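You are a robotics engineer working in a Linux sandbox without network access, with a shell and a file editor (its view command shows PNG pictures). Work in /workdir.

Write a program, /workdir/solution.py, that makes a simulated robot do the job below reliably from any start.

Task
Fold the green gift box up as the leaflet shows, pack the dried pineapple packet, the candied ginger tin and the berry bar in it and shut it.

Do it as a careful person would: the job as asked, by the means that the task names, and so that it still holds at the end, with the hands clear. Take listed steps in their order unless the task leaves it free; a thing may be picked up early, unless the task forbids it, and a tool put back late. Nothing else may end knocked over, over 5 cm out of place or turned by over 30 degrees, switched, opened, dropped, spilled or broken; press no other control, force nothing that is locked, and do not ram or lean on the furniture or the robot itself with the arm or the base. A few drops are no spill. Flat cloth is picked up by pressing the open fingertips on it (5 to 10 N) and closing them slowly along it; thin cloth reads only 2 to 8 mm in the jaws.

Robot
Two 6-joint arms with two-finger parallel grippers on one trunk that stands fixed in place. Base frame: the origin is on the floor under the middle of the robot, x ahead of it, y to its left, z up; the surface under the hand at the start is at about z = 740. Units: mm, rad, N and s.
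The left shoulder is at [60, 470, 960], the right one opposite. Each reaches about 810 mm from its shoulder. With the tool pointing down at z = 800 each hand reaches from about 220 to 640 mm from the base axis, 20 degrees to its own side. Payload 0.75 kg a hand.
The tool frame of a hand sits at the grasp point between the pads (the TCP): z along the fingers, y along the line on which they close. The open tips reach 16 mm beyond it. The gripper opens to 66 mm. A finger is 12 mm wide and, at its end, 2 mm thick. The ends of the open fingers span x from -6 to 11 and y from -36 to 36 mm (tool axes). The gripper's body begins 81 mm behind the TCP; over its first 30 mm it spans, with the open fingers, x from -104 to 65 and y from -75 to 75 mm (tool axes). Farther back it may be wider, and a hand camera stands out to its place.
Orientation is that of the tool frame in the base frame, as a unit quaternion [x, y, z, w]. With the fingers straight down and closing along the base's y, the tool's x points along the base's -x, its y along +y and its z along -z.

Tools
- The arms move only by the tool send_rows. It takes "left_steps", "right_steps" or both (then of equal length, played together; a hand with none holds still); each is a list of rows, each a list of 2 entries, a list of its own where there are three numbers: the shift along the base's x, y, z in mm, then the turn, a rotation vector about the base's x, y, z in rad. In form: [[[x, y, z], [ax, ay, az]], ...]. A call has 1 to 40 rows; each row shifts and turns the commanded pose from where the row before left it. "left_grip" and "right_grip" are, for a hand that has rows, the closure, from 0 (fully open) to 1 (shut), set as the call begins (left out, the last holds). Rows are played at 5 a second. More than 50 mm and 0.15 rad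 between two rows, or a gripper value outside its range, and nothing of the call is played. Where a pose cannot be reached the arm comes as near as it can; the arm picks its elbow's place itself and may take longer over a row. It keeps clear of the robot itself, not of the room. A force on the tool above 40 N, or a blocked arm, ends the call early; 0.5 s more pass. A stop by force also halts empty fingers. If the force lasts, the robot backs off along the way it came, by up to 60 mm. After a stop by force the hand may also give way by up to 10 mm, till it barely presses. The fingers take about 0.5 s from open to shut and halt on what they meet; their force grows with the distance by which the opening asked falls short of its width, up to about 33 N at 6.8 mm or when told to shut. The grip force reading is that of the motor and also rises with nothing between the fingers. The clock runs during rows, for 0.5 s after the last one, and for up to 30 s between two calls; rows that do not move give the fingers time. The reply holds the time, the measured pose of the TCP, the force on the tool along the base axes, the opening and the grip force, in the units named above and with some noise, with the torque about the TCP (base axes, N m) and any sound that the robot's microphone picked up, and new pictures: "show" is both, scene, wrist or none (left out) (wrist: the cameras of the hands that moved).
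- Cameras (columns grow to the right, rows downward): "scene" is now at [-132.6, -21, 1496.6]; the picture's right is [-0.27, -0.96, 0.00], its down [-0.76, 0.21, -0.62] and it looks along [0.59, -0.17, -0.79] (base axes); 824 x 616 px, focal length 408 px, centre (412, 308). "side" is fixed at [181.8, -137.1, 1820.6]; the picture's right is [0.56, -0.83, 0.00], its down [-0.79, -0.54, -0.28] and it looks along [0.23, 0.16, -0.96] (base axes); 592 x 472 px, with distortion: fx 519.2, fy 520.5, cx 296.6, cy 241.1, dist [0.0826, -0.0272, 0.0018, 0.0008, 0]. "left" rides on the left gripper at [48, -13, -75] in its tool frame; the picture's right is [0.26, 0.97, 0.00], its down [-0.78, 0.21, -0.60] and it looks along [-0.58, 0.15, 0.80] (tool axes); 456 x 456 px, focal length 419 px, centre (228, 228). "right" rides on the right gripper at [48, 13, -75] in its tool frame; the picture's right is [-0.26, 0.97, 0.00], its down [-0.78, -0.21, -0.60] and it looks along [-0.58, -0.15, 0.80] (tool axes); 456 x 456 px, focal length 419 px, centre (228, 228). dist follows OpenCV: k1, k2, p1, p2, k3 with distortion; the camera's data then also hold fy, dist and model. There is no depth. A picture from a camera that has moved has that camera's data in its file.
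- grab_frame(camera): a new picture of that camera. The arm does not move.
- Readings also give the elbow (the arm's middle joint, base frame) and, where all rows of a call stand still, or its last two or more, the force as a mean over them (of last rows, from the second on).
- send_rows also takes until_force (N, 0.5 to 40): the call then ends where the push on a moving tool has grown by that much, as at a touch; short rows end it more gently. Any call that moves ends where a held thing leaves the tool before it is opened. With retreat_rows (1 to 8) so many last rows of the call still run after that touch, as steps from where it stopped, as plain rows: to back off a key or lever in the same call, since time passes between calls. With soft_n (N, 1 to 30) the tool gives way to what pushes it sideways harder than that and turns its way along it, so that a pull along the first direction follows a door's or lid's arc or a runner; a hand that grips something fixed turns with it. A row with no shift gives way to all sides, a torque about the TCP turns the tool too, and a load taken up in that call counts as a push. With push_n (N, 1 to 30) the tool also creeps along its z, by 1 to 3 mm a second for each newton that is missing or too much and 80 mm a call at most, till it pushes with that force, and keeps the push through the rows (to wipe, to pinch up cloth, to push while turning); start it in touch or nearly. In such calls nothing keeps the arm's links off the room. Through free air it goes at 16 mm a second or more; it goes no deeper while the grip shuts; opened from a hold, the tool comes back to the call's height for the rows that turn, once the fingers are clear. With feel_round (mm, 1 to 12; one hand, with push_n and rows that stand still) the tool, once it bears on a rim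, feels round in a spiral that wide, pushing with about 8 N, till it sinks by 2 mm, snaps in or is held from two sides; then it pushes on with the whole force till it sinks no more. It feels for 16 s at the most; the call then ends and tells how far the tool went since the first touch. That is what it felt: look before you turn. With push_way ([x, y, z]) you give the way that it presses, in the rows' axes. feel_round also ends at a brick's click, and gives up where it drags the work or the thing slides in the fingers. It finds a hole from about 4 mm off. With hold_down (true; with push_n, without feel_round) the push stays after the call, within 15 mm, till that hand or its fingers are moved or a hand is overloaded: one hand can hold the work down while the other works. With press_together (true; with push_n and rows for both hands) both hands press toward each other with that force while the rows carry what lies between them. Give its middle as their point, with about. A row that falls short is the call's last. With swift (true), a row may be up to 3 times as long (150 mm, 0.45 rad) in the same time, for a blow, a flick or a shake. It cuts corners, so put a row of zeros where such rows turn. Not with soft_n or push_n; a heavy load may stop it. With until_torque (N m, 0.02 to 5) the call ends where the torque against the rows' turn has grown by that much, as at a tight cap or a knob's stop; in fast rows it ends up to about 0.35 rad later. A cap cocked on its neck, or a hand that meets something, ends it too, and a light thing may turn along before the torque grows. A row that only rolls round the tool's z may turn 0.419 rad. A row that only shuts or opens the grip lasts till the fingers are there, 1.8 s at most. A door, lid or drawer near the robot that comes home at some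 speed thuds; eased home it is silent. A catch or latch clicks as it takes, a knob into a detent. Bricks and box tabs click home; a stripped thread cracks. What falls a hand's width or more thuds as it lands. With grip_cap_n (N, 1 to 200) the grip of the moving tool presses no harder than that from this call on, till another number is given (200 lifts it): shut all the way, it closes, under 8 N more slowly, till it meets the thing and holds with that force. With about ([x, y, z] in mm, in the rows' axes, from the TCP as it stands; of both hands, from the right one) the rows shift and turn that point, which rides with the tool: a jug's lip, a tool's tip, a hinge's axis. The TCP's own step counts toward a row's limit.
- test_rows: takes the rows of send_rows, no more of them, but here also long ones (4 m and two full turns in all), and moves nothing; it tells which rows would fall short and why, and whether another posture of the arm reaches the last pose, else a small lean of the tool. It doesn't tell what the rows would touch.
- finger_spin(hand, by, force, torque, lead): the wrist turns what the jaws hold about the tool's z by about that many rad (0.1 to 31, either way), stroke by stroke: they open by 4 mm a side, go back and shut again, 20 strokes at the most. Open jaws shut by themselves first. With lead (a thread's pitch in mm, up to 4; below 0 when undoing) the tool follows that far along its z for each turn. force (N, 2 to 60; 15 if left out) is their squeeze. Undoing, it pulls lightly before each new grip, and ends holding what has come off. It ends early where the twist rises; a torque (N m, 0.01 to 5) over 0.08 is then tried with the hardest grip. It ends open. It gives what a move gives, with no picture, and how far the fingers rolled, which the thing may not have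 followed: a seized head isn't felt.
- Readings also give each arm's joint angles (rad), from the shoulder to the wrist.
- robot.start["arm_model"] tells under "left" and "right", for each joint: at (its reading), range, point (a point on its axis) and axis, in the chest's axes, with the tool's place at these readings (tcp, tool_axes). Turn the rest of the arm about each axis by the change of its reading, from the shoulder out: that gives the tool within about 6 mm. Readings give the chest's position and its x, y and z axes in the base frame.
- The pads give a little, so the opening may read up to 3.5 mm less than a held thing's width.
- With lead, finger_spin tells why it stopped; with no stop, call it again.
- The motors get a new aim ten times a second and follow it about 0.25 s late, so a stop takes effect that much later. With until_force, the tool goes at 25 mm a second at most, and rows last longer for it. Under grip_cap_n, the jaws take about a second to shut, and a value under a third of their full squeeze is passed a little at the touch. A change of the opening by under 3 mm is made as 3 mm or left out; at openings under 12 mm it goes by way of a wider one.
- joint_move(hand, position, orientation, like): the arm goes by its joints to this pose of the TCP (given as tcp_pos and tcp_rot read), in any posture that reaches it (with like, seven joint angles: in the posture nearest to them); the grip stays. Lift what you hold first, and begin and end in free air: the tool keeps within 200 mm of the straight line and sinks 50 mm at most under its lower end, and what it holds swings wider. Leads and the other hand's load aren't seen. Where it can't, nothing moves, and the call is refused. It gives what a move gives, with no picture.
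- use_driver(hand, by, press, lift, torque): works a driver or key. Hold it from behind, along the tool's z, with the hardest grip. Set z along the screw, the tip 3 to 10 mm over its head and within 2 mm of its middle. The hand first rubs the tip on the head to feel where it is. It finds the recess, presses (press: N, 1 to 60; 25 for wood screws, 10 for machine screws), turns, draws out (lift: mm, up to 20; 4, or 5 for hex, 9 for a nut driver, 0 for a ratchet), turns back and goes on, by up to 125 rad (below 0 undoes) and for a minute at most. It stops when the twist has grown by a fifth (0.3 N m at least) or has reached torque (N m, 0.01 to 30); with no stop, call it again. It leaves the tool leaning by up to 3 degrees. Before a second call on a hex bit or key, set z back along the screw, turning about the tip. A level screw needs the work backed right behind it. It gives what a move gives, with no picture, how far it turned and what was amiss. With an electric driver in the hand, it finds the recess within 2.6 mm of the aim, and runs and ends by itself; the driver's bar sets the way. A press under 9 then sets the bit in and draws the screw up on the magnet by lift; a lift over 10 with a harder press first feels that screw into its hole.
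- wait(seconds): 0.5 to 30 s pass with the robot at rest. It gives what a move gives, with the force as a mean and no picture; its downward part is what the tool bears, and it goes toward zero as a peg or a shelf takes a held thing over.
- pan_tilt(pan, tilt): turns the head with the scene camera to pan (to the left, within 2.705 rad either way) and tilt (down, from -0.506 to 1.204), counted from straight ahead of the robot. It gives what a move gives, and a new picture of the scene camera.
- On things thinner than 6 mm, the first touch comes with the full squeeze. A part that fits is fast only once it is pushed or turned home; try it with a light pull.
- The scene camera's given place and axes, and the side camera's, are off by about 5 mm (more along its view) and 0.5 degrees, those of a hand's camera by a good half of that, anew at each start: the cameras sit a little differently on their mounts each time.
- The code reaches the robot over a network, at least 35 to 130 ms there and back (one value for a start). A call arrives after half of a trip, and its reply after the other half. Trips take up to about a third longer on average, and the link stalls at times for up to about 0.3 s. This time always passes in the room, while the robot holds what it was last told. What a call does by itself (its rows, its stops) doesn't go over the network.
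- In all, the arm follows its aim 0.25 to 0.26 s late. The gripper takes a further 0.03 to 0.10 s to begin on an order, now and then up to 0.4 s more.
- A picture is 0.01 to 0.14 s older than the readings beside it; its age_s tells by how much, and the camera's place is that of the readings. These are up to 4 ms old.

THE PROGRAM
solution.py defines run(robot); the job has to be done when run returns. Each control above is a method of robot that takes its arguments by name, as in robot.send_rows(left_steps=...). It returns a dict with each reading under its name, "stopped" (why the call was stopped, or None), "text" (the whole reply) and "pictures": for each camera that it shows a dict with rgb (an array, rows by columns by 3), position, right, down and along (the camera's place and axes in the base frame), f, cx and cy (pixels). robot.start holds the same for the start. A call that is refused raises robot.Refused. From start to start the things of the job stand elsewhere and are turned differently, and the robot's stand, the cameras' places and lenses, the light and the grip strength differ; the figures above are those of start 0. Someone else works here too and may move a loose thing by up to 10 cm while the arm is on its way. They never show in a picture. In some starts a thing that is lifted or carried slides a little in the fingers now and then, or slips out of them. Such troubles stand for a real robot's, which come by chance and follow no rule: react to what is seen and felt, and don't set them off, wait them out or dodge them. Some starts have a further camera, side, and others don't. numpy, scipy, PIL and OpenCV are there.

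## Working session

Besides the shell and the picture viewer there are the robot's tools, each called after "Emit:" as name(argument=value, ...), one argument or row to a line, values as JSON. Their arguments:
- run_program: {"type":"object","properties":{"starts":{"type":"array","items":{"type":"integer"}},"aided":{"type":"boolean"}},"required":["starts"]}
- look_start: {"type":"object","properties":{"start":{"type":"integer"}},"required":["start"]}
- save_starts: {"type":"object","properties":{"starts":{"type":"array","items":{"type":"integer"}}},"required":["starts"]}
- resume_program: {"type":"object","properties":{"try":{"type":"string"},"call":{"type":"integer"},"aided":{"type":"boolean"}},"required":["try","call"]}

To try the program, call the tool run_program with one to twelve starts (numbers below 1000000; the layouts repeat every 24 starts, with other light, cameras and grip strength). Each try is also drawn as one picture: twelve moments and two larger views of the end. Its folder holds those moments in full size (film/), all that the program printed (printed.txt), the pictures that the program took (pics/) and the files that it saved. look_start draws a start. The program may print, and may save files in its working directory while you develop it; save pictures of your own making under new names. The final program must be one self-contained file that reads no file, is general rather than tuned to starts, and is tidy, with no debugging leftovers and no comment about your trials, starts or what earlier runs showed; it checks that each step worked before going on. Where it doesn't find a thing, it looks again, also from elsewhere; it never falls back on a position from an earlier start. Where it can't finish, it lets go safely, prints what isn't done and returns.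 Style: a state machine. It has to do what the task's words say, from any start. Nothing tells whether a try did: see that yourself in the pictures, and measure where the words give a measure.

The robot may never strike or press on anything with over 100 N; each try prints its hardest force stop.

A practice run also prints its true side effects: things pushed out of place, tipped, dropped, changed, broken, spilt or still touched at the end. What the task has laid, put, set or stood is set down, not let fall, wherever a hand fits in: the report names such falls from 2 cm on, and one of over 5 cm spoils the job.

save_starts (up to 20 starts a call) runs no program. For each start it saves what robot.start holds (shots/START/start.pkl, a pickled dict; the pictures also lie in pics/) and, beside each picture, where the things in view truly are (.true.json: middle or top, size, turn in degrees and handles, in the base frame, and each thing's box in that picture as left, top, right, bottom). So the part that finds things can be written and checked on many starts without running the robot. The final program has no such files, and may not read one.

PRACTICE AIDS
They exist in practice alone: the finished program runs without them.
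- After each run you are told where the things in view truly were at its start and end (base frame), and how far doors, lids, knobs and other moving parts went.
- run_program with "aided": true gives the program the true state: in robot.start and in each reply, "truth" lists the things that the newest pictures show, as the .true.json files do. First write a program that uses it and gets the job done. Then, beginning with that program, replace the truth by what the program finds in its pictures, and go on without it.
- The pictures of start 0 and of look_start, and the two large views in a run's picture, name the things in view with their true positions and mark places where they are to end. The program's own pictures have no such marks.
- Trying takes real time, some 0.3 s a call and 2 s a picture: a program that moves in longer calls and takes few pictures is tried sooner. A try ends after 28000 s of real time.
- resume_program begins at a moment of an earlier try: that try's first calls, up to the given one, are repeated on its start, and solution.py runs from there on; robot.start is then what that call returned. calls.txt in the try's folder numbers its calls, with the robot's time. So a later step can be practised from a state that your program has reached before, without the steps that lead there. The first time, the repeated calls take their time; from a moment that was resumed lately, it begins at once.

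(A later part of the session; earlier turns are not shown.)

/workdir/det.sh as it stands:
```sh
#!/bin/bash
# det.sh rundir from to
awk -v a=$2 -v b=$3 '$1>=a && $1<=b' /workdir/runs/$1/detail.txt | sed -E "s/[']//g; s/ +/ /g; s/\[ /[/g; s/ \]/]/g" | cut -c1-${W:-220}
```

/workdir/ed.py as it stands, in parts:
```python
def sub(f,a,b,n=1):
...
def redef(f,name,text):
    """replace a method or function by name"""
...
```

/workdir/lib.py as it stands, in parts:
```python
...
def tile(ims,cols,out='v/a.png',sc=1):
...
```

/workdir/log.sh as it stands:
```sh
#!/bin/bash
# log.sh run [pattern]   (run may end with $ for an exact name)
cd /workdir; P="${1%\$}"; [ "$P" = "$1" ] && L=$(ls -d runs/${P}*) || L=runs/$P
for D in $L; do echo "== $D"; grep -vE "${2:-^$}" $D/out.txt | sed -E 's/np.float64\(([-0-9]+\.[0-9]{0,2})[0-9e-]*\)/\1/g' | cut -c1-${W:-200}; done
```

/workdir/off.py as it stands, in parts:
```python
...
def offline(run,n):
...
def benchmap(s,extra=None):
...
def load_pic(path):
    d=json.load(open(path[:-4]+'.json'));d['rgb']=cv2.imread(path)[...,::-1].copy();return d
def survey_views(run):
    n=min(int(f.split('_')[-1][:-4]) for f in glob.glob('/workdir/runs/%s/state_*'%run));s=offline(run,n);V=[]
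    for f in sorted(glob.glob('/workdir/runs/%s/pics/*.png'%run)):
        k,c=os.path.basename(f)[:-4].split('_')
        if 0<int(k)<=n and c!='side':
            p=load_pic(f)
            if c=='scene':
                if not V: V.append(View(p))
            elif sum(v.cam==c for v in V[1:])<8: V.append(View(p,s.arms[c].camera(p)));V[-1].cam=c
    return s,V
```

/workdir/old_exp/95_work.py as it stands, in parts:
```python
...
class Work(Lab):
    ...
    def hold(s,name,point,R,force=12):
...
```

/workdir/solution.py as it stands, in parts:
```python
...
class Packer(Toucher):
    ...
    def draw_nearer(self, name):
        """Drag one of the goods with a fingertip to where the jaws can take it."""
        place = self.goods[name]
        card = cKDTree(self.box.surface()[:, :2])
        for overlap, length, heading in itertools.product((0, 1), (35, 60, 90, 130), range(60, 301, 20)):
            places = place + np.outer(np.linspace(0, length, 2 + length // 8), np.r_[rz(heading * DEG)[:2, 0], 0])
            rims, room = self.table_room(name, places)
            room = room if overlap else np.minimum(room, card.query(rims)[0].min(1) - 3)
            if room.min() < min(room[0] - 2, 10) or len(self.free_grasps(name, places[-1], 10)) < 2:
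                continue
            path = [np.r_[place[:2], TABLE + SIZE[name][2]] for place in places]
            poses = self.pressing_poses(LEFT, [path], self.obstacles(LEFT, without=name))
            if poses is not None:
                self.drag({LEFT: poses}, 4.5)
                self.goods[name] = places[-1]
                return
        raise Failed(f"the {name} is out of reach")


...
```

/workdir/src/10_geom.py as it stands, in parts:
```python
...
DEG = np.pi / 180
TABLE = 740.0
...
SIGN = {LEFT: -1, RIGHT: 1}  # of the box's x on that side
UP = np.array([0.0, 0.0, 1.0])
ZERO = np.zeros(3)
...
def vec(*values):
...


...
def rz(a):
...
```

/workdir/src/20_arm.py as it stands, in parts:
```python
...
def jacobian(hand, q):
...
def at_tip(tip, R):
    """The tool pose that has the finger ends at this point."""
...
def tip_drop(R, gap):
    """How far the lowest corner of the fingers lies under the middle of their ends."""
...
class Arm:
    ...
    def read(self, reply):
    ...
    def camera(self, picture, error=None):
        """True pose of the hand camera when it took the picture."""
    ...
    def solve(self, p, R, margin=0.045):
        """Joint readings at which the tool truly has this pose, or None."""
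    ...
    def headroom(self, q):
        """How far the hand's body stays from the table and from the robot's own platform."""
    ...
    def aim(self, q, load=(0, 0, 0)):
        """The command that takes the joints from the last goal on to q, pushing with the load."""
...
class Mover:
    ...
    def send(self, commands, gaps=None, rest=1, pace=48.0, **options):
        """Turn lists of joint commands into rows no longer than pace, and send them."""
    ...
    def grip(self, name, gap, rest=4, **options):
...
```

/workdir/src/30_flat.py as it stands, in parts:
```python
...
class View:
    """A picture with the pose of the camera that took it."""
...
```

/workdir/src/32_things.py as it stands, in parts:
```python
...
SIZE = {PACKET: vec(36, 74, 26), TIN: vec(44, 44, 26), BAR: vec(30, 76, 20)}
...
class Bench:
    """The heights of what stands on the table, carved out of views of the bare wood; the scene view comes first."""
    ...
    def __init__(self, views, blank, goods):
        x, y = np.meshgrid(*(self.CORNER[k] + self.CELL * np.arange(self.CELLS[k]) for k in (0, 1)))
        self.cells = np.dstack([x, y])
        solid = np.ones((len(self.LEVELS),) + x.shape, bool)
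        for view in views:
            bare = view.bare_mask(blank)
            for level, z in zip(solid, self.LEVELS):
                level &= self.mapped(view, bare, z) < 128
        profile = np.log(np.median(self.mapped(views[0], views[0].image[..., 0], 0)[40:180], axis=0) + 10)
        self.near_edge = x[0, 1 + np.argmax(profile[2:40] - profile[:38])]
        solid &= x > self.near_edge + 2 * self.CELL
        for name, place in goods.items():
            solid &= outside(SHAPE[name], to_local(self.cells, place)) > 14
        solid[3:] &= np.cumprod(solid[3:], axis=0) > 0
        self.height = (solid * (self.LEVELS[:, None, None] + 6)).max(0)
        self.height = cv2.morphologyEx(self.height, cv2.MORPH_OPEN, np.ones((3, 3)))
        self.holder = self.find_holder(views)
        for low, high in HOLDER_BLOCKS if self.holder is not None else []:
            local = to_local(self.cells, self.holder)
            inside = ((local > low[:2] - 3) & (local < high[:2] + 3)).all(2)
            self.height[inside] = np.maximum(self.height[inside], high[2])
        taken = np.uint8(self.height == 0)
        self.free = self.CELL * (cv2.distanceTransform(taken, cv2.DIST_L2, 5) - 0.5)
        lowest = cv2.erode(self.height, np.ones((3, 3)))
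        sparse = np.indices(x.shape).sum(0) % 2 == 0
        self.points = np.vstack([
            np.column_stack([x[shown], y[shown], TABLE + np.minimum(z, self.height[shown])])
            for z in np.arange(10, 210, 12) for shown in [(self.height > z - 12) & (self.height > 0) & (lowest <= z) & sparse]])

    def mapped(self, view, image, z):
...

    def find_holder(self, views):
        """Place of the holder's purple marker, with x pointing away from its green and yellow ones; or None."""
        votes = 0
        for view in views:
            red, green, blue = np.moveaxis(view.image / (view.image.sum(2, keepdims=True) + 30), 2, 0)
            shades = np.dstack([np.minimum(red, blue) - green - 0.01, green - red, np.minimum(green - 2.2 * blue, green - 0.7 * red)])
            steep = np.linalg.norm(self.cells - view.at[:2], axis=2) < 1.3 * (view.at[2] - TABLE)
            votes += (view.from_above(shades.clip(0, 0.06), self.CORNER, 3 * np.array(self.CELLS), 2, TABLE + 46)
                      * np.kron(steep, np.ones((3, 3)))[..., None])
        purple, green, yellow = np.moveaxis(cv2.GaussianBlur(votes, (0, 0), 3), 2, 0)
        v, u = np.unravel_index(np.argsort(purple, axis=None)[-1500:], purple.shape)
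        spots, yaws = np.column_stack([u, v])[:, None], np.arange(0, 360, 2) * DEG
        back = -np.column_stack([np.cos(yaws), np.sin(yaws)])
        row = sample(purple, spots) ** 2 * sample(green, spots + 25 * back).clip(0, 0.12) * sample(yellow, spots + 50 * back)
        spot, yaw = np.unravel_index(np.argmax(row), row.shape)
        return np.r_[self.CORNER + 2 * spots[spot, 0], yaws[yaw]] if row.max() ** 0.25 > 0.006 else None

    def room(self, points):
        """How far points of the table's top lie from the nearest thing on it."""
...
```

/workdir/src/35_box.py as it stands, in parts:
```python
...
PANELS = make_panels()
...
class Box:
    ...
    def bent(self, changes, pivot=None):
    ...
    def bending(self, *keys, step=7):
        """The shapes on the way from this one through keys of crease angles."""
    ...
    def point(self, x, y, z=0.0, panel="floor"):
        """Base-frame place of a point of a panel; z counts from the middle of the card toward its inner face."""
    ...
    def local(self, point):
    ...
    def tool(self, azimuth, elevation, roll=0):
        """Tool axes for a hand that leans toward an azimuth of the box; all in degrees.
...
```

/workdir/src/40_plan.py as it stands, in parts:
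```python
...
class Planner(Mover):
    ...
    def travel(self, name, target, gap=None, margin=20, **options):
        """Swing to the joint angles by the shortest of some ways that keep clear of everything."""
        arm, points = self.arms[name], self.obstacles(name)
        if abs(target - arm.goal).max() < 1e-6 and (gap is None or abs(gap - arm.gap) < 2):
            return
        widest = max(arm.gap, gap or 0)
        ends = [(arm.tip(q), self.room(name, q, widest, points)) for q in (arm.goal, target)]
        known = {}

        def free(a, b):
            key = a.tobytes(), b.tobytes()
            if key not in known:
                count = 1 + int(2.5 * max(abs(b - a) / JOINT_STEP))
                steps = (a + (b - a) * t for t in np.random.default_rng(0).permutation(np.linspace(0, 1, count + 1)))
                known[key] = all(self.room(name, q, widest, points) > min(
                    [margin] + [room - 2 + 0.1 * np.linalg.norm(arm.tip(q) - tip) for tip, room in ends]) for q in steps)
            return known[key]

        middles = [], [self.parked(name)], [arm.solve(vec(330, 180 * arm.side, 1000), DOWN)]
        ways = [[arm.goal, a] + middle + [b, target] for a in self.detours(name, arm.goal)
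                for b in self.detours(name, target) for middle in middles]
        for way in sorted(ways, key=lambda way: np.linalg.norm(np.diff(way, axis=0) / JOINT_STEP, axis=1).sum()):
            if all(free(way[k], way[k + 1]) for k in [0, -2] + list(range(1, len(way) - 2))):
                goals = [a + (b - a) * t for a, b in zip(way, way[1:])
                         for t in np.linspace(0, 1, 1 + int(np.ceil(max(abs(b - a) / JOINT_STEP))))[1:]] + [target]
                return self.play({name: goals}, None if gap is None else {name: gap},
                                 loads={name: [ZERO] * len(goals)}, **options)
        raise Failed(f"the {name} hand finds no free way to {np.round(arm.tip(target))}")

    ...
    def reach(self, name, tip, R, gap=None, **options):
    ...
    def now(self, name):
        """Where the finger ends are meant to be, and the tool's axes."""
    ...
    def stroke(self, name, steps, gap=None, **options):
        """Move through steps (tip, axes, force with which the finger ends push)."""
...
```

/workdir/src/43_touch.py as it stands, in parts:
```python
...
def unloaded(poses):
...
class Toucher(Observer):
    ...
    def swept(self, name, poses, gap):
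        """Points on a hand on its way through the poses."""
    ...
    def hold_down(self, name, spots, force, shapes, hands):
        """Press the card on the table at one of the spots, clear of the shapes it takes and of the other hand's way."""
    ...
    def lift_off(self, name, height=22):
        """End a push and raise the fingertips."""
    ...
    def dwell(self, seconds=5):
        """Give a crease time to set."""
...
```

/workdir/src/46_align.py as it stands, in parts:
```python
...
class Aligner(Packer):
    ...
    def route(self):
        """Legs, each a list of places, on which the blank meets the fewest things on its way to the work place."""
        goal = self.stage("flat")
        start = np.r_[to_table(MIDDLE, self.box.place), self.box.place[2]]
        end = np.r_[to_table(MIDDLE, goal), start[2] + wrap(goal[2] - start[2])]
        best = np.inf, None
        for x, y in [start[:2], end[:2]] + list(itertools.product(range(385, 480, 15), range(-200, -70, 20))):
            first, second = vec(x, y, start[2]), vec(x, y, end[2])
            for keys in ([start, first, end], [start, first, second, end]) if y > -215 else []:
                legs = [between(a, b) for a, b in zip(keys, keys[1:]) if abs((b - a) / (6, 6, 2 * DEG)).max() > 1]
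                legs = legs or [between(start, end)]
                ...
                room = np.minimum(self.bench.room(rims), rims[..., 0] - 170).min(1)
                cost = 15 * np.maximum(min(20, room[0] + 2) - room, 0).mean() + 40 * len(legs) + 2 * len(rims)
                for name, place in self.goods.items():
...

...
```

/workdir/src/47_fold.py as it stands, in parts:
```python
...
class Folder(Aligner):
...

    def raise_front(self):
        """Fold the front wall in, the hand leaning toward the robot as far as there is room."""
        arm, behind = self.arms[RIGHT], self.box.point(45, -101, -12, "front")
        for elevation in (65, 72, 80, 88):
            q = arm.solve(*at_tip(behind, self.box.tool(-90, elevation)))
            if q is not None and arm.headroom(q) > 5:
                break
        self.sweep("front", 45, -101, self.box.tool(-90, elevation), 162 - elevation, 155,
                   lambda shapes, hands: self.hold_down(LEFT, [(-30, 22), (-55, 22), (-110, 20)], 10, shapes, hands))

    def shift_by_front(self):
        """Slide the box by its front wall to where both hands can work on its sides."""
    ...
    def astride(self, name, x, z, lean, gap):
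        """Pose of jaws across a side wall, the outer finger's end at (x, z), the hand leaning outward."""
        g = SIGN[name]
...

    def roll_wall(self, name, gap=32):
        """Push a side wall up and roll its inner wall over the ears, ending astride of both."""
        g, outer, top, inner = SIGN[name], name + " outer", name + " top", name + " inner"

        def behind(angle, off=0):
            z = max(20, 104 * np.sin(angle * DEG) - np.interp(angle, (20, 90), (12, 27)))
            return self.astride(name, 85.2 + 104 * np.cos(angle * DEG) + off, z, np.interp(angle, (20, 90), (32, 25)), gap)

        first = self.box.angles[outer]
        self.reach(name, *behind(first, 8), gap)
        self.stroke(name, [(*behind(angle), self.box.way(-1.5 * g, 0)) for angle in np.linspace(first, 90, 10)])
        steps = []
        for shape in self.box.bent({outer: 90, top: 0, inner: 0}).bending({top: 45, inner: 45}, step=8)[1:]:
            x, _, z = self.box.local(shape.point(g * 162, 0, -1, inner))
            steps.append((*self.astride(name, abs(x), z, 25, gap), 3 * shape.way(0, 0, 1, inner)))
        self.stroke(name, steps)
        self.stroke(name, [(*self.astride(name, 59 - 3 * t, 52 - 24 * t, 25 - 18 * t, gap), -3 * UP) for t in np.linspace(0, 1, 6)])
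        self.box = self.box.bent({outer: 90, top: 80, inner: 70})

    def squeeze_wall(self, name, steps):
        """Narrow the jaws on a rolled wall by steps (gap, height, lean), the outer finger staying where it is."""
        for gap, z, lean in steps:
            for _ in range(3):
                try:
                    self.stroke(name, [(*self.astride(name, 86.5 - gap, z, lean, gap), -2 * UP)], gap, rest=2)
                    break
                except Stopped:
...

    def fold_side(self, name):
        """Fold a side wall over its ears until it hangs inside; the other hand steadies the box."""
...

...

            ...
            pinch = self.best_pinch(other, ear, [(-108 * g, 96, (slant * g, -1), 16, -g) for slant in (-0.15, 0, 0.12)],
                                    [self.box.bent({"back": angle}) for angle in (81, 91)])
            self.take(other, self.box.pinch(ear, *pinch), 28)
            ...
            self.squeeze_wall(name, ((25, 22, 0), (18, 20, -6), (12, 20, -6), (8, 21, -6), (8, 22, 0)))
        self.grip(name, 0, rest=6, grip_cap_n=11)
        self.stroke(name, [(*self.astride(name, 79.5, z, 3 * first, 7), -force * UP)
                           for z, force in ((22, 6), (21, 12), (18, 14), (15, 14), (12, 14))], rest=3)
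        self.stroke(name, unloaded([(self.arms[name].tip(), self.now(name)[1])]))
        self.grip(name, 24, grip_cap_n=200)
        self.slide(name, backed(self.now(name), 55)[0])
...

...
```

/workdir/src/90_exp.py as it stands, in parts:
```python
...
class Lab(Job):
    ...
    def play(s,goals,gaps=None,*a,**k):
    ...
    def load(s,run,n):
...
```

```bash
cd /workdir; W=170 ./log.sh 078_start9 'calib|good|pinch|drag|blank|take' | head -42 | cut -c1-170; W=130 ./log.sh 078_start16 'calib|drag [lr]'
```

```text
== runs/078_start9
holder [532.   424.     6.25] true [[515.0, 425.0, 775.0]]
LOOK [399.81 -80.35] -91 
STEP scoop_wing call 103
LOOK [399.81 -79.35] -91 rW=34
STEP raise_wing call 124
LOOK [398.81 -78.35] -91 rW=73
STEP crease_front call 139
LOOK [397.81 -75.35] -92 F=30 rW=72
STEP raise_back call 166
LOOK [394.81 -76.35] -93 F=30 B=77 Lid=-79 rW=54
STEP raise_front call 192
LOOK [396.81 -77.35] -93 F=86 B=77 Lid=-79 rW=54
STEP shift_by_front call 207
LOOK [388.81 -19.35] -90 F=85 B=76 Lid=-79 rW=54
STEP fold_ear right back call 230
LOOK [389.81 -19.35] -90 F=85 B=78 Lid=-81 rBE=90 rW=54
STEP fold_ear right front call 256
LOOK [389.81 -19.35] -90 F=86 B=78 Lid=-81 rFE=89 rBE=90 rW=54
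STEP fold_ear left back call 280
LOOK [388.81 -19.35] -90 F=86 B=78 Lid=-81 lBE=89 rFE=89 rBE=90 rW=54
STEP fold_ear left front call 306
LOOK [388.81 -20.35] -90 F=87 B=78 Lid=-81 lFE=89 lBE=89 rFE=89 rBE=89 rW=54
STEP crease_side right call 332
LOOK [392.81 -20.35] -91 F=87 B=76 Lid=-81 lFE=89 lBE=89 rFE=88 rBE=89 rW=54 rO=24
STEP fold_side right call 349
LOOK [394.81 -23.35] -90 F=86 B=78 Lid=-81 lFE=89 lBE=89 rFE=89 rBE=89 rW=54 rO=51 rT=38 rI=65
STEP fold_side right call 383
   TEXT 404 stopped in row 4 (right hand): the force on the tool passed its limit at 42 N (the readings are from after the stop); the commanded pose is now the measured o
FAILED a move fell short: stopped in row 4 (right hand): the force on the tool passed its limit at 42 N (the readings are from after the stop); the commanded pose is now 
STEP free_hands call 406
LOOK [401.81 -18.35] -88 F=86 B=78 Lid=-82 lFE=89 lBE=89 rFE=86 rBE=90 rW=54 rO=51 rT=38 rI=65
STEP fold_side right call 419
   TEXT 438 stopped in row 4 (right hand): the force on the tool passed its limit at 47 N (the readings are from after the stop); the commanded pose is now the measured o
FAILED a move fell short: stopped in row 4 (right hand): the force on the tool passed its limit at 47 N (the readings are from after the stop); the commanded pose is now 
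STEP free_hands call 440
LOOK [413.81 -13.35] -87 F=86 B=78 Lid=-83 lFE=88 lBE=89 rFE=89 rBE=86 rW=54 rO=51 rT=38 rI=65
STEP shift_by_front call 453
LOOK [388.81 -19.35] -90 F=86 B=78 Lid=-83 lFE=88 lBE=89 rFE=89 rBE=86 rW=54 rO=51 rT=38 rI=65
STEP fold_side right call 476
   TEXT 493 stopped in row 4 (right hand): the force on the tool passed its limit at 44 N (the readings are from after the stop); the commanded pose is now the measured o
FAILED a move fell short: stopped in row 4 (right hand): the force on the tool passed its limit at 44 N (the readings are from after the stop); the commanded pose is now 
== runs/078_start16
blank [ 414.51 -291.17] -155.8 gauge [11.51  1.83] 0.2
blank [ 414.58 -291.17] -155.9 gauge [11.58  1.83] 0.1
blank [ 414.61 -291.11] -155.9 gauge [11.61  1.89] 0.1
  good pineapple packet [593.3 -30.3] 338 true [592.61 -31.11 753.   158.     0.  ]
  good ginger tin [377.5 -75.8] 0 true [377.61 -75.11 753.   151.     0.  ]
  good berry bar [514.2  98.3] 173 true [514.61  97.89 750.   172.     0.  ]
holder [528. 226.   0.] true [[515.0, 225.0, 775.0]]
blank [ 414.52 -291.18] -155.9 gauge [11.52  1.82] 0.1
STEP make_room call 38
  good ginger tin [376.7 -75.8] 0 true [377.52 -75.18 753.   151.     0.  ]
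park ginger tin [376.7 -75.8   0. ] [386.   310.     1.57]
FAILED the ginger tin is not in the jaws ['make_room', 'pick', 'check_held']
STEP free_hands call 49
blank [ 414.57 -291.17] -155.9 gauge [11.57  1.83] 0.1
STEP make_room call 54
  good pineapple packet [593.3 -31.1] 338 true [592.57 -31.17 753.   158.     0.  ]
STEP draw_nearer pineapple packet call 55
blank [ 414.57 -291.15] -155.9 gauge [11.57  1.85] 0.1
STEP make_room call 62
  good pineapple packet [544.74 -34.44] 170 true [547.57 -14.15 758.   -20.    90.  ]
STEP draw_nearer pineapple packet call 64
blank [ 414.56 -291.11] -155.9 gauge [11.56  1.89] 0.1
STEP make_room call 71
  good pineapple packet [503.38   4.93] 166 true [ 505.56   25.89  758.   -138.     90.  ]
park pineapple packet [503.38   4.93   2.9 ] [296.   110.     3.14]
FAILED the pineapple packet is not in the jaws ['make_room', 'pick', 'check_held']
STEP free_hands call 83
blank [ 414.49 -291.18] -155.9 gauge [11.49  1.82] 0.1
STEP drag_blank call 88
blank [ 404.45 -139.56] -155.3 gauge [11.45  1.44] -0.3
STEP drag_blank call 95
blank [ 376.59 -170.21] -98.7 gauge [10.59  0.79] 0.3
STEP drag_blank call 107
blank [351.73 -99.71] -96.4 gauge [10.73  1.29] -0.4
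STEP drag_blank call 114
blank [ 341.   -151.02] -96.9 gauge [11.    0.98] 0.1
STEP drag_blank call 121
blank [342.22 -83.13] -98.4 gauge [11.22  0.87] -0.4
STEP drag_blank call 128
blank [ 341.95 -145.48] -98.2 gauge [10.95  1.52] -0.2
STEP drag_blank call 135
blank [341.19 -82.58] -98.6 gauge [11.19  0.42] 0.4
STEP drag_blank call 142
blank [ 337.53 -149.38] -98.5 gauge [10.53  0.62] 0.5
STEP drag_blank call 149
blank [341.94 -91.68] -98.6 gauge [10.94  0.32] 0.4
STEP drag_blank call 156
blank [ 338.07 -150.88] -98.5 gauge [11.07  1.12] 0.5
STEP drag_blank call 163
blank [338.25 -85.59] -99.2 gauge [11.25  0.41] -0.2
STEP drag_blank call 170
blank [ 338.   -146.96] -99.2 gauge [11.    1.04] -0.2
STEP drag_blank call 177
blank [341.63 -83.48] -99.3 gauge [10.63  0.52] -0.3
STEP drag_blank call 184
blank [ 337.96 -147.23] -99.4 gauge [10.96  0.77] 0.6
STEP drag_blank call 191
blank [339.51 -90.89] -99.6 gauge [10.51  1.11] 0.4
STEP drag_blank call 198
END calls 204 real 250 cpu 35
```

```bash
cd /workdir; W=130 ./det.sh 078_start16 40 54; sed -n 44,52p runs/078_start16/calls.txt | cut -c1-100 | tr '\n' ';'; echo; W=130 ./det.sh 078_start16 76 84;  W=250 ./det.sh 078_start9 360 374 | sed -E 's/F=.*rW=[0-9]+//; s/\[[a-z_]+, /[/'; W=150 ./log.sh 078_start22 'calib|good|pinch|drag|blank|take|LOOK|STEP|not reach'
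```

```text
40 [pick, reach, travel] l [-50.3 -214.7 54.8] is [-47.8 -215. 54.5] gap 61.9 F [0. -8. 0.] ~403,-293,741/-156/0 
41 [make_room, pick, settle] l [-50.3 -214.7 54.8] is [-50.3 -213.4 55.5] gap 61.9 F [-0. 7. -1.] ~403,-293,741/-156/0 
43 [align_step, make_room, pick] l [-53.6 -212. 15.] is [-53.2 -212. 13.3] gap 61.9 F [1. -6. 1.] ~403,-293,741/-156/0 
44 [make_room, pick, settle] l [-53.6 -212. 15.] is [-53.6 -211.2 15.6] gap 61.9 F [-1. 9. -2.] ~403,-293,741/-156/0 
45 [make_room, pick, settle] l [-53.6 -212. 15.] is [-53.1 -211.5 15.7] gap 61.9 F [-1. 7. -2.] ~403,-293,741/-156/0 
46 [make_room, pick, settle] l [-53.6 -212. 15.] is [-53. -211.5 15.5] gap 61.9 F [-0. -3. 1.] ~403,-293,741/-156/0 
47 [make_room, pick, settle] l [-53.6 -212. 15.] is [-53.6 -215.5 8.7] gap 61.9 F [-0. 2. 0.] ~403,-293,741/-156/0 
48 [make_room, pick, settle] l [-53.6 -212. 15.] is [-54.3 -209.5 20.8] gap 61.9 F [0. -0. -2.] ~403,-293,741/-156/0 
49 [make_room, pick, grip] l [-53.6 -212. 15.] is [-55.3 -204.9 31.3] gap 0.0 F [0. 5. -0.] ~403,-293,741/-156/0 
50 [_run_code, free_hands, leave] l [-53.6 -212. 15.] is [-55.3 -205. 31.3] gap 0.0 F [-1. 5. -1.] ~403,-293,741/-156/0 
51 [free_hands, leave, grip] l [-53.6 -212. 15.] is [-55.6 -204.4 34.] gap 22.0 F [-0. -6. -1.] ~403,-293,741/-156/0 
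52 [free_hands, leave, slide] l [-47.9 -216.6 49.2] is [-51.7 -216. 53.3] gap 22.0 F [-0. 9. -1.] ~403,-293,741/-156/0 
53 [align, park, travel] l [-136.9 -552.9 261.2] is [-136.4 -554.2 261.2] gap 22.0 F [-1. 3. 1.] ~403,-293,741/-156/0 
44 154.7 s send_rows;45 155.6 s send_rows;46 156.6 s send_rows;47 157.6 s send_rows;48 158.6 s send_rows;49 164.6 s send_rows;50 165.6 s send_rows;51 167.2 s send_rows;52 168.3 s send_rows;
77 [align_step, make_room, pick] l [-202.1 -233.9 16.] is [-205.3 -236.4 14.2] gap 54.0 F [3. -5. 1.] ~403,-293,741/-156/0 
78 [make_room, pick, settle] l [-202.1 -233.9 16.] is [-201.9 -231.8 17.3] gap 54.0 F [1. -1. 0.] ~403,-293,741/-156/0 
79 [make_room, pick, settle] l [-202.1 -233.9 16.] is [-200.9 -233.4 16.] gap 54.0 F [-5. 8. -2.] ~403,-293,741/-156/0 
80 [make_room, pick, settle] l [-202.1 -233.9 16.] is [-201.4 -231.8 17.2] gap 54.0 F [2. -3. 1.] ~403,-293,741/-156/0 
81 [make_room, pick, settle] l [-202.1 -233.9 16.] is [-201.4 -233.9 14.8] gap 54.0 F [-5. 9. -2.] ~403,-293,741/-156/0 
82 [make_room, pick, settle] l [-202.1 -233.9 16.] is [-201.3 -233.3 16.] gap 54.0 F [-5. 8. -3.] ~403,-293,741/-156/0 
83 [make_room, pick, grip] l [-202.1 -233.9 16.] is [-202.4 -233.7 19.4] gap 25.8 F [-0. -0. -0.] ~403,-293,741/-156/0 
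84 [_run_code, free_hands, leave] l [-202.1 -233.9 16.] is [-202.5 -233.5 19.8] gap 25.8 F [1. -1. -2.] ~403,-293,741/-156/0 
360 [reach, travel] r [201.8 0.6 21.8] is [205. -1.1 21.3] gap 32.0 F [0. 1. 2.] ~386,-23,741/-89/0 B=81 Lid=-81 lFE=89 lBE=88 rO=24
361 [fold_side, roll_wall] r [99.7 0.5 71.] is [99. -2.3 71.3] gap 32.0 F [3. -3. 1.] ~387,-19,741/-90/0 B=81 lFE=89 lBE=90 rFE=89 rBE=89 rO=89 rT=6 rI=5
362 [fold_side, roll_wall] r [75. 0.5 49.2] is [76.9 -1.9 46.7] gap 32.0 F [2. -3. 4.] ~386,-19,741/-90/0 B=82 lFE=89 lBE=90 rFE=90 rBE=90 rO=90 rT=67 rI=21
363 [fold_side, roll_wall] r [71.9 0.7 26.9] is [74.5 -1.7 23.] gap 32.0 F [2. -2. 2.] ~386,-22,742/-89/1 F=86 lFE=89 lBE=88 rFE=90 rBE=90 rO=90 rT=69 rI=71
364 [fold_side, squeeze_wall] r [74. 0.3 23.9] is [76.2 -0.4 21.3] gap 25.4 F [3. -2. 2.] ~387,-21,742/-89/1 F=86 lFE=89 lBE=88 rFE=90 rBE=90 rO=90 rT=69 rI=81
365 [fold_side, squeeze_wall] r [77.5 0.2 23.3] is [80.4 -0.6 19.6] gap 16.8 F [3. -2. 2.] ~388,-20,742/-89/1 F=86 lFE=89 lBE=88 rFE=90 rBE=90 rO=90 rT=67 rI=97
366 [fold_side, squeeze_wall] r [80.5 0.1 23.5] is [82.3 -0.5 19.1] gap 12.1 F [-3. 2. -2.] ~388,-20,741/-89/0 B=81 lFE=89 lBE=88 rFE=89 rBE=89 rO=89 rT=67 rI=104
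367 [fold_side, squeeze_wall] r [82.5 0.1 23.6] is [83.8 -0.8 18.6] gap 7.8 F [-3. 1. -1.] ~388,-20,741/-89/0 B=81 lFE=89 lBE=88 rFE=90 rBE=90 rO=90 rT=68 rI=110
368 [lean_back, follow] l [-83. 27. 29.9] is [-85.9 28.6 30.2] gap 0.8 F [3. 4. 3.] ~388,-20,741/-89/0 B=91 lFE=89 lBE=88 rFE=90 rBE=90 rO=90 rT=67 rI=111
369 [fold_side, grip] r [82.5 0.1 23.6] is [83.9 -1.4 19.1] gap 5.9 F [-3. 1. 0.] ~388,-20,741/-89/0 B=91 lFE=89 lBE=88 rFE=90 rBE=90 rO=90 rT=68 rI=112
370 [sides, fold_side] r [83. 0.1 12.6] is [84.5 -3.2 9.1] gap 6.2 F [-3. 3. 13.] ~387,-20,741/-89/0 B=91 lFE=89 lBE=88 rFE=90 rBE=90 rO=90 rT=69 rI=111
371 [sides, fold_side] r [84.5 -3.2 9.1] is [84.7 -2. 10.6] gap 6.2 F [-3. 1. 0.] ~388,-20,742/-89/0 B=91 lFE=89 lBE=88 rFE=90 rBE=90 rO=90 rT=69 rI=111
372 [fold_side, grip] r [84.5 -3.2 9.1] is [82.7 -0.2 14.1] gap 24.2 F [-4. 3. -2.] ~388,-24,742/-87/1 F=86 lFE=89 lBE=86 rFE=89 rBE=89 rO=88 rT=58 rI=101
373 [fold_side, slide] r [87.4 -22. 60.7] is [88.5 -19.3 60.9] gap 24.2 F [-3. 2. -2.] ~384,-22,742/-89/1 B=91 lFE=89 lBE=88 rFE=89 rBE=89 rO=62 rT=39 rI=67
374 [fold_side, leave] l [-83. 27. 29.9] is [-82.1 26.6 32.8] gap 0.8 F [0. -1. -2.] ~385,-23,744/-90/2 B=90 lFE=89 lBE=89 rFE=89 rBE=89 rO=62 rT=40 rI=68
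== runs/078_start22
holder [578.   220.     0.03] true [[565.0, 225.0, 775.0]]
park pineapple packet [394.6  -59.5    2.94] [356.   300.     4.71]
   NEAR 219 right {'fixed': 5}
ABORT KeyboardInterrupt() 
END calls 428 real 453 cpu 46
```

```bash
cd /workdir; for r in 078_start5 076_start12; do grep -E "squeeze_wall|lean_back|fold_side', '(grip|slide)|'sides', 'fold_side'\]" runs/$r/detail.txt | sed -E "s/[']//g; s/ +/ /g; s/\[ /[/g; s/ \]/]/g; s/\[[a-z_, ]+\] //; s/~[^ ]+//; s/ [lr][FB]E=[0-9]+//g; s/Lid=[^ ]+//; s/rW=[0-9]+//" | cut -c1-130 | awk 'NR>3 && NR<10 || NR>13 && NR<19'; grep -h click runs/$r/out.txt; done; grep -E "LOOK" runs/078_start22/out.txt | tail -1 | cut -c1-120; grep -n "FAILED" runs/078_start22/out.txt | head -1 | cut -c1-150; grep -E "STEP" runs/078_start22/out.txt | awk '{print $2}' | uniq -c | tr '\n' ' '
```

```text
355 r [80.5 0.1 23.5] is [82. 0.5 21.4] gap 9.8 F [-1. 1. -2.]  B=82 rO=89 rT=74 rI=100
356 r [82.5 0.1 23.6] is [83. 0.7 21.2] gap 8.2 F [-3. 2. -1.]  B=82 rO=90 rT=72 rI=105
357 l [-83. 25.1 29.7] is [-85.3 27. 29.8] gap 0.8 F [5. 3. 1.]  B=91 rO=90 rT=73 rI=105
358 r [82.5 0.1 23.6] is [83.6 -0.3 20.9] gap 6.1 F [-3. 2. 0.]  B=91 rO=90 rT=74 rI=106
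359 r [83. 0.1 12.6] is [83.9 -1. 11.2] gap 6.2 F [-1. 1. 16.]  B=91 rO=90 rT=88 rI=92
360 r [83.9 -1. 11.2] is [83.5 0. 11.4] gap 6.2 F [1. 0. 0.]  B=91 rO=90 rT=88 rI=92
413 l [-80.5 -0.2 21.3] is [-81.1 -2.2 22.] gap 12.6 F [3. 3. -1.]  F=91 B=91  lO=90 lT=81 lI=88 rT=86 rI=93
414 l [-82.5 -0.1 22.1] is [-82.8 -2.4 22.] gap 8.2 F [-0. 1. -0.]  F=91 B=90  lO=90 lT=74 lI=104 rT=86 rI=93
417 l [-82.5 -0.1 22.1] is [-83.1 -2.9 19.4] gap 8.4 F [-4. -1. 1.]  F=91 B=89  lO=90 lT=72 lI=105 rT=86 rI=93
418 l [-82.5 -0. 22.7] is [-84. -3. 18.9] gap 8.6 F [5. 2. -2.]  F=91 B=89  lO=90 lT=74 lI=104 rT=86 rI=93
419 l [-82.5 -0. 22.7] is [-83.7 -2.8 19.1] gap 5.8 F [4. 2. -0.]  F=91 B=89  lO=90 lT=70 lI=110 rT=86 rI=93
   TEXT 359 heard: click
   TEXT 420 heard: click
391 r [80.5 0.1 23.5] is [81.2 0.8 21.7] gap 12.4 F [-3. 2. 0.]  B=81 rO=89 rT=73 rI=96
392 r [82.5 0.1 23.6] is [83.8 0.3 21.7] gap 6.0 F [-2. 1. -2.]  B=81 rO=90 rT=72 rI=108
393 l [-83. 25.1 29.7] is [-83.5 24.3 29.3] gap 0.8 F [5. 5. 1.]  B=91 rO=90 rT=71 rI=106
394 r [82.5 0.1 23.6] is [84.4 0.4 22.1] gap 6.0 F [-1. 1. -0.]  B=91 rO=90 rT=73 rI=107
395 r [83. 0.1 12.6] is [84.4 -1.6 11.4] gap 6.2 F [-3. 0. 17.]  B=91 rO=90 rT=90 rI=91
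396 r [84.4 -1.6 11.4] is [84.3 -0.2 12.] gap 6.0 F [0. 1. 1.]  B=91 rO=90 rT=90 rI=91
449 l [-80.5 -0.2 21.3] is [-77. -2.5 23.3] gap 13.4 F [5. 2. -1.]  F=91 B=90  lO=90 lT=86 lI=81 rT=87 rI=92
450 l [-82.5 -0.1 22.1] is [-79.9 -2.2 23.4] gap 8.0 F [1. 1. -0.]  F=91 B=90  lO=90 lT=74 lI=104 rT=87 rI=92
452 l [-82.5 -0.1 22.1] is [-79.5 -2.6 22.6] gap 8.2 F [-3. -2. 4.]  F=91 B=90  lO=90 lT=74 lI=104 rT=87 rI=92
453 l [-82.5 0. 22.7] is [-83. -3.3 19.2] gap 7.6 F [4. 3. -3.]  F=91 B=90  lO=90 lT=74 lI=104 rT=87 rI=92
454 l [-82.5 0. 22.7] is [-82.6 -3.3 19.6] gap 5.6 F [4. 1. 0.]  F=91 B=90  lO=90 lT=70 lI=110 rT=87 rI=92
   TEXT 395 heard: click
   TEXT 455 heard: click
LOOK [393.89 -32.85] -95 F=88 B=71 Lid=-83 lFE=89 lBE=88 rFE=88 rBE=90 rW=53 rO=23
86:FAILED the left hand does not reach [445.  47. 804.] ['fold_side', 'take', 'reach']
      2 calibrate_arm       1 make_room       4 drag_blank       2 calibrate_arm       1 scoop_wing       1 raise_wing       1 crease_front       1 raise_back       3 raise_front       1 shift_by_front       4 fold_ear       2 crease_side       1 fold_side       1 free_hands       1 fold_side       1 free_hands       1 fold_side       1 free_hands       1 fold_side       1 free_hands       1 fold_side       1 free_hands       1 fold_side 
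```

```bash
cd /workdir; cat > /tmp/t.py <<'E'
import pickle,glob,numpy as np,re
np.set_printoptions(precision=2,suppress=True)
for r in sorted(glob.glob('/workdir/runs/07[68]*')):
    T=np.degrees([[pickle.load(open(f,'rb'))['arms'][h]['trim'] for h in('left','right')] for f in glob.glob(r+'/state*')])
    if len(T)>8: print(r[-11:],'L',np.median(T[:,0],0),'R',np.median(T[:,1],0),'max',abs(T).max((0,1)))
E={};
for r in glob.glob('/workdir/runs/07[68]*'):
    prev=None;k=0
    for l in open(r+'/detail.txt'):
        m=re.search(r"\] [lr] \[(.*?)\] is \[(.*?)\]",l);e=np.linalg.norm(np.array(m[1].split(),float)-np.array(m[2].split(),float))
        if "'settle']" in l:
            if k==0:E.setdefault(0,[]).append(prev)
            k+=1;E.setdefault(k,[]).append(e)
        else:k=0
        prev=e
for k in sorted(E): print(k,len(E[k]),np.percentile(E[k],[25,50,75,90,100]))
E
python3 /tmp/t.py; grep -A1 "STEP raise_front\|STEP crease_side" runs/078_start22/out.txt | grep -v "^--" | cut -c1-90 | grep -v pinch; grep LOOK runs/078_start22/out.txt | sed -n '14,15p' | cut -c1-100
```

```text
076_start12 L [0. 0. 0. 0. 0. 0.] R [ 0.   -0.01  0.    0.07  0.    0.  ] max [0.47 0.71 0.9  1.26 0.8  1.2 ]
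/076_start2 L [0. 0. 0. 0. 0. 0.] R [ 0.02 -0.29  0.22 -0.86 -0.15  0.69] max [0.1  0.29 0.22 0.86 0.2  0.69]
/076_start9 L [0. 0. 0. 0. 0. 0.] R [ 0.   -0.    0.   -0.01  0.    0.  ] max [0.2  0.4  0.78 0.27 0.66 0.33]
078_start16 L [ 0.24 -0.08  0.18 -0.16 -0.11  0.06] R [0. 0. 0. 0. 0. 0.] max [0.39 0.57 0.58 0.16 0.4  0.15]
078_start22 L [ 0.53 -0.23  0.05  0.05 -0.06  0.24] R [ 0.   -0.18  0.19  0.    0.    0.  ] max [0.53 0.41 0.6  0.22 0.85 0.5 ]
/078_start5 L [0. 0. 0. 0. 0. 0.] R [-0.06  0.    0.    0.    0.19  0.  ] max [0.34 0.45 0.73 1.17 0.66 1.05]
/078_start9 L [0. 0. 0. 0. 0. 0.] R [ 0.    0.04  0.14  0.   -0.03 -0.04] max [0.54 0.75 1.06 0.55 0.62 0.99]
0 123 [1.43 1.99 2.77 3.6  6.63]
1 123 [1.11 1.63 2.26 2.94 6.65]
2 104 [0.93 1.29 1.94 2.53 4.45]
3 89 [0.87 1.22 1.73 2.29 3.19]
4 78 [0.88 1.24 1.71 2.25 7.21]
5 65 [0.78 1.16 1.77 2.75 6.35]
STEP raise_front call 215
   NEAR 219 right {'fixed': 5}
STEP raise_front call 230
LOOK [450.89 -78.85] -67 F=55 B=74 Lid=-79 rW=53
STEP raise_front call 245
LOOK [452.89 -77.85] -66 F=88 B=74 Lid=-79 lFE=-7 rFE=-8 rW=53
STEP crease_side right call 374
STEP crease_side right call 393
LOOK [392.89 -34.85] -93 F=88 B=71 Lid=-83 lFE=89 lBE=88 rFE=88 rBE=90 rW=53 rO=7
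LOOK [393.89 -32.85] -95 F=88 B=71 Lid=-83 lFE=89 lBE=88 rFE=88 rBE=90 rW=53 rO=23
```

```bash
cd /workdir; grep -B2 -A2 "STEP raise_front call 215" runs/078_start22/out.txt | grep LOOK;  W=170 ./det.sh 078_start22 216 223 | sed -E 's/\[[a-z_<>]+, /[/'; W=200 ./det.sh 078_start22 375 385 | sed -E 's/\[[a-z_<>]+, /[/; s/ [lr][FB]E=[0-9]+//g' | grep -v settle
```

```text
LOOK [392.89 -78.85] -95 F=29 B=77 Lid=-78 rW=53
LOOK [421.89 -81.85] -81 F=51 B=75 Lid=-79 rW=53
216 [reach, travel] l [-110. 20. 24.2] is [-111.6 23.3 27.5] gap 0.0 F [-2. -3. 1.] ~386,-71,741/-95/0 F=29 B=77 Lid=-78
218 [hold_down, press_on] l [-110. 20. 2.2] is [-115. 20.5 0.2] gap 0.0 F [3. 2. 10.] ~385,-71,741/-95/0 F=29 B=76 Lid=-78
219 [reach, travel] r [45. -105.6 14.4] is [46.6 -104.7 14.6] gap 0.0 F [-1. 1. 1.] ~385,-71,741/-95/0 F=29 B=76
220 [raise_front, sweep] r [45. -16.9 19.2] is [47.1 -18.5 16.8] gap 0.0 F [2. -3. 2.] ~414,-74,741/-81/0 F=90 B=75
222 [raise_front, sweep] r [45. -79.3 40.1] is [45.3 -78.3 40.8] gap 0.0 F [-3. 1. -3.] ~415,-73,741/-81/0 F=51 B=75 Lid=-79
223 [sweep, lift_off] l [-110. 20. 24.2] is [-111.8 23.4 26.7] gap 0.0 F [0. 0. -3.] ~415,-74,741/-81/0 F=51 B=75 Lid=-79
375 [reach, travel] r [31.9 -52.9 62.7] is [31.6 -52.5 62.4] gap 23.9 F [5. -2. -0.] ~380,-31,741/-91/0 F=88 B=76 Lid=-81
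377 [take, slide] r [40.2 -51.7 31.8] is [39.2 -51.4 31.3] gap 23.9 F [-1. 0. 1.] ~380,-31,741/-91/0 F=88 B=76 Lid=-81
382 [take, grip] r [40.2 -51.7 31.8] is [40. -51.4 32.1] gap 1.3 F [2. -1. 2.] ~381,-32,741/-92/0 F=88 B=76 Lid=-81
383 [crease_side, follow] r [80.1 -51.7 55.2] is [81.2 -51. 51.8] gap 1.6 F [-2. 2. -2.] ~381,-64,767/-93/15 F=87 B=72 Lid=-83 rO=13
385 [crease_side, follow] r [32.5 -49. -13.8] is [30.2 -45.9 -10.3] gap 1.6 F [7. -4. 8.] ~385,-29,741/-93/0 F=92 B=71 Lid=-83 rO=7
```

```bash
cd /workdir; cat > /tmp/e.py <<'E'
exec(open('/workdir/ed.py').read())
redef('20','settle','''
    def settle(self, name, tolerance=1.0):
        """In free air, trim the command until the fingertips truly are at the goal. A stretched arm is left be."""
        arm = self.arms[name]
        for allowed in tolerance * vec(1, 1.3, 1.7) + np.interp(arm.goal[2], (0.6, 0.9), (2, 0)):
            if np.linalg.norm(arm.tip() - arm.tip(arm.goal)) < allowed:
                break
            miss = arm.goal - arm.q
            miss[abs(miss) * np.maximum(np.linalg.norm(jacobian(name, arm.q), axis=0), 60) < 0.3] = 0
            way = np.where(miss == 0, arm.way, np.sign(miss))
            arm.trim += miss * np.where(way == arm.way, 0.9, 0.5)
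            arm.way = way
            self.send({name: [arm.command, arm.aim(arm.goal)]}, rest=2)
''')
sub('40','''                return self.play({name: goals}, None if gap''','''                arm.trim = np.zeros(6)
                return self.play({name: goals}, None if gap''')
sub('46','''cost = 15 * np.maximum(min(20, room[0] + 2) - room, 0).mean() +''','''cost = 1.5 * np.maximum(20 - room, 0).sum() +''')
sub('44','''            path = [np.r_[place[:2], TABLE + SIZE[name][2]] for place in places]
''','''            behind = rz(heading * DEG)[:2, 0] * 0.35 * SIZE[name][2]  # so that it does not tip over
            path = [np.r_[place[:2] - behind, TABLE + SIZE[name][2]] for place in places]
''')
redef('47','sweep','''
    def sweep(self, panel, x, y, R, face, upto, hold, gap=0):
        """Fold a flap that already stands off the table, pushing its free edge (x, y) with the side of the fingers.

        At the angle face the flap lies along that side; from there on the fingertips push behind it."""
        def pose(angle, off=0.0):
            flap = self.box.bent({panel: max(angle, face)})
            edge = self.box.bent({panel: angle}).point(x, y, 0, panel)
            tip = edge - flap.way(*(12 * vec(*PANELS[panel][2])), 2.5 + off, panel)
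            return np.r_[tip[:2], max(tip[2], TABLE + 3.5 + tip_drop(R, gap))], R

        def push(angle):
            return np.interp(angle, (upto - 20, upto), (2, 4)) * self.box.bent({panel: max(angle, face - 30)}).way(0, 0, 1, panel)

        first = self.box.angles[panel]
        angles = np.linspace(first, upto, 2 + int(abs(upto - first) / 9))
        hold(self.box.bending({panel: upto}), self.swept(RIGHT, [pose(angle) for angle in angles], gap))
        self.reach(RIGHT, *pose(first, 7), gap)
        self.stroke(RIGHT, [(*pose(first), ZERO)] + [(*pose(angle), push(angle)) for angle in angles])
        self.dwell()
        self.stroke(RIGHT, unloaded([pose(angle, 3) for angle in np.linspace(upto, upto / 2, 7)[1:]] + [pose(upto / 2, 14)]))
        self.lift_off(LEFT)
        self.box = self.box.bent({panel: 0.57 * upto})
''')
redef('47','raise_front','''
    def raise_front(self):
        """Fold the front wall in with both open fingers, the hand leaning toward the robot as far as there is room."""
        arm, behind = self.arms[RIGHT], self.box.point(0, -101, -12, "front")
        for elevation in (65, 72, 80, 88):
            q = arm.solve(*at_tip(behind, self.box.tool(-90, elevation)))
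            if q is not None and arm.headroom(q) > 8:
                break
        self.sweep("front", 0, -101, self.box.tool(-90, elevation), 162 - elevation, 155, lambda shapes, hands:
                   self.hold_down(LEFT, [(-55, 24), (-75, 24), (-110, 20), (-160, 20)], 13, shapes, hands), 62)
''')
sub('47','''the outer finger's end at (x, z)''','''the inner finger's end at (x, z)''')
redef('47','roll_wall','''
    def roll_wall(self, name, gap=32):
        """Push a side wall up and roll its inner wall over the ears, ending astride of both."""
        g, outer, top, inner = SIGN[name], name + " outer", name + " top", name + " inner"
        first, rolled = self.box.angles[outer], self.box.angles[top] + self.box.angles[inner] > 45

        def behind(angle, off=0):
            """A flat wall is pushed by the inner finger at its far end; a rolled one by the outer finger, lower down."""
            if rolled:
                lean = np.interp(angle, (50, 90), (45, 25))
                x, z = vec(87.5 + off, 0) + rz(angle * DEG)[:2, 0] * 40 + 44 * vec(-np.cos(lean * DEG), np.sin(lean * DEG))
                return self.astride(name, x, z, lean, 44)
            z = max(20, 104 * np.sin(angle * DEG) - np.interp(angle, (20, 90), (12, 27)))
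            return self.astride(name, 85.2 + 104 * np.cos(angle * DEG) + off, z, np.interp(angle, (20, 90), (32, 25)), gap)

        self.reach(name, *behind(first, 32 if rolled else 8), 44 if rolled else gap)
        self.stroke(name, unloaded([behind(first, 8)])
                    + [(*behind(angle), self.box.way(-1.5 * g, 0)) for angle in np.linspace(first, 90, 10)])
        steps = []
        for shape in self.box.bent({outer: 90, top: 0, inner: 0}).bending({top: 45, inner: 45}, step=8)[-1 if rolled else 1:]:
            x, _, z = self.box.local(shape.point(g * 162, 0, -1, inner))
            steps.append((*self.astride(name, abs(x) - 4 * rolled, z, 25, gap), 3 * shape.way(0, 0, 1, inner)))
        self.stroke(name, steps, gap)
        self.stroke(name, [(*self.astride(name, 59 - 3 * t, 52 - 24 * t, 25 - 18 * t, gap), -3 * UP) for t in np.linspace(0, 1, 6)])
        self.box = self.box.bent({outer: 90, top: 80, inner: 70})
''')
sub('47','''for angle in (81, 91)])''','''for angle in (self.box.angles["back"], 91)])''')
sub('47','''        self.grip(name, 0, rest=6, grip_cap_n=11)
        self.stroke(name, [(*self.astride(name, 79.5, z, 3 * first, 7), -force * UP)
                           for z, force in ((22, 6), (21, 12), (18, 14), (15, 14), (12, 14))], rest=3)
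        self.stroke(name, unloaded([(self.arms[name].tip(), self.now(name)[1])]))
''','''        self.lock_wall(name, 3 * first)
''')
sub('47','''    def fold_side(self, name):''','''    def lock_wall(self, name, lean):
        """Wipe the inner wall down between the jaws, harder each time, until its tabs click into the floor."""
        clicks = self.clicks
        for squeeze, push in ((12, 15), (17, 20), (22, 25)):
            self.grip(name, 0, rest=6, grip_cap_n=squeeze)
            self.stroke(name, [(*self.astride(name, 79.5, z, lean, 7), -push * share * UP)
                               for z, share in ((22, 0.4), (21, 0.85), (18, 1), (15, 1), (13, 1))], rest=3)
            self.stroke(name, unloaded([(self.arms[name].tip(), self.now(name)[1])]))
            if self.clicks > clicks:
                return
            self.grip(name, 13, grip_cap_n=200)
            self.stroke(name, unloaded([self.astride(name, 74.5, z, lean, 13) for z in (18, 25)]))

    def fold_side(self, name):''')
sub('32','''        self.holder = self.find_holder(views)
''','''        self.height[(self.height > 0) & self.red_cells(views)] = self.LEVELS[-1] + 6
        self.holder = self.find_holder(views)
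''')
sub('32','''    def find_holder(self, views):''','''    def steep(self, view):
        """The cells that a view looks down on."""
        return np.linalg.norm(self.cells - view.at[:2], axis=2) < 1.3 * (view.at[2] - TABLE)

    def red_cells(self, views):
        """Where the red float stands. Its stem is too thin to be carved, so all of it counts as tall."""
        votes = sum(self.steep(view) * self.mapped(view, np.float32(view.greenness < -0.36), 12) for view in views)
        return cv2.dilate(np.uint8(votes > 1.5), np.ones((3, 3))) > 0

    def find_holder(self, views):''')
sub('32','''            steep = np.linalg.norm(self.cells - view.at[:2], axis=2) < 1.3 * (view.at[2] - TABLE)
''','')
sub('32','np.kron(steep,','np.kron(self.steep(view),')
E
python3 /tmp/e.py; python3 - <<'E'
import re
s=open('/workdir/off.py').read()
s=s[:s.index('def survey_views')]+'''def survey_views(run):
    n=min(int(f.split('_')[-1][:-4]) for f in glob.glob('/workdir/runs/%s/state_*'%run));s=offline(run,n);V=[]
    for f in sorted(glob.glob('/workdir/runs/%s/pics/*.png'%run)):
        k,c=os.path.basename(f)[:-4].split('_')
        if 0<int(k)<=n and c!='side':
            p=load_pic(f);V.append(View(p,None if c=='scene' else s.arms[c].camera(p)))
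    return s,V
'''
open('/workdir/off.py','w').write(s)
E
cat > /tmp/t.py <<'E'
exec(open('/workdir/off.py').read())
ims=[]
for run in ('078_start9','078_start22','078_start16','078_start5'):
    s,V=survey_views(run);s.bench=Bench(V,s.box.place,s.goods);ims.append(benchmap(s)[60:380,:500])
tile(ims,2)
E
python3 /tmp/t.py
```

```text
(no output)
```

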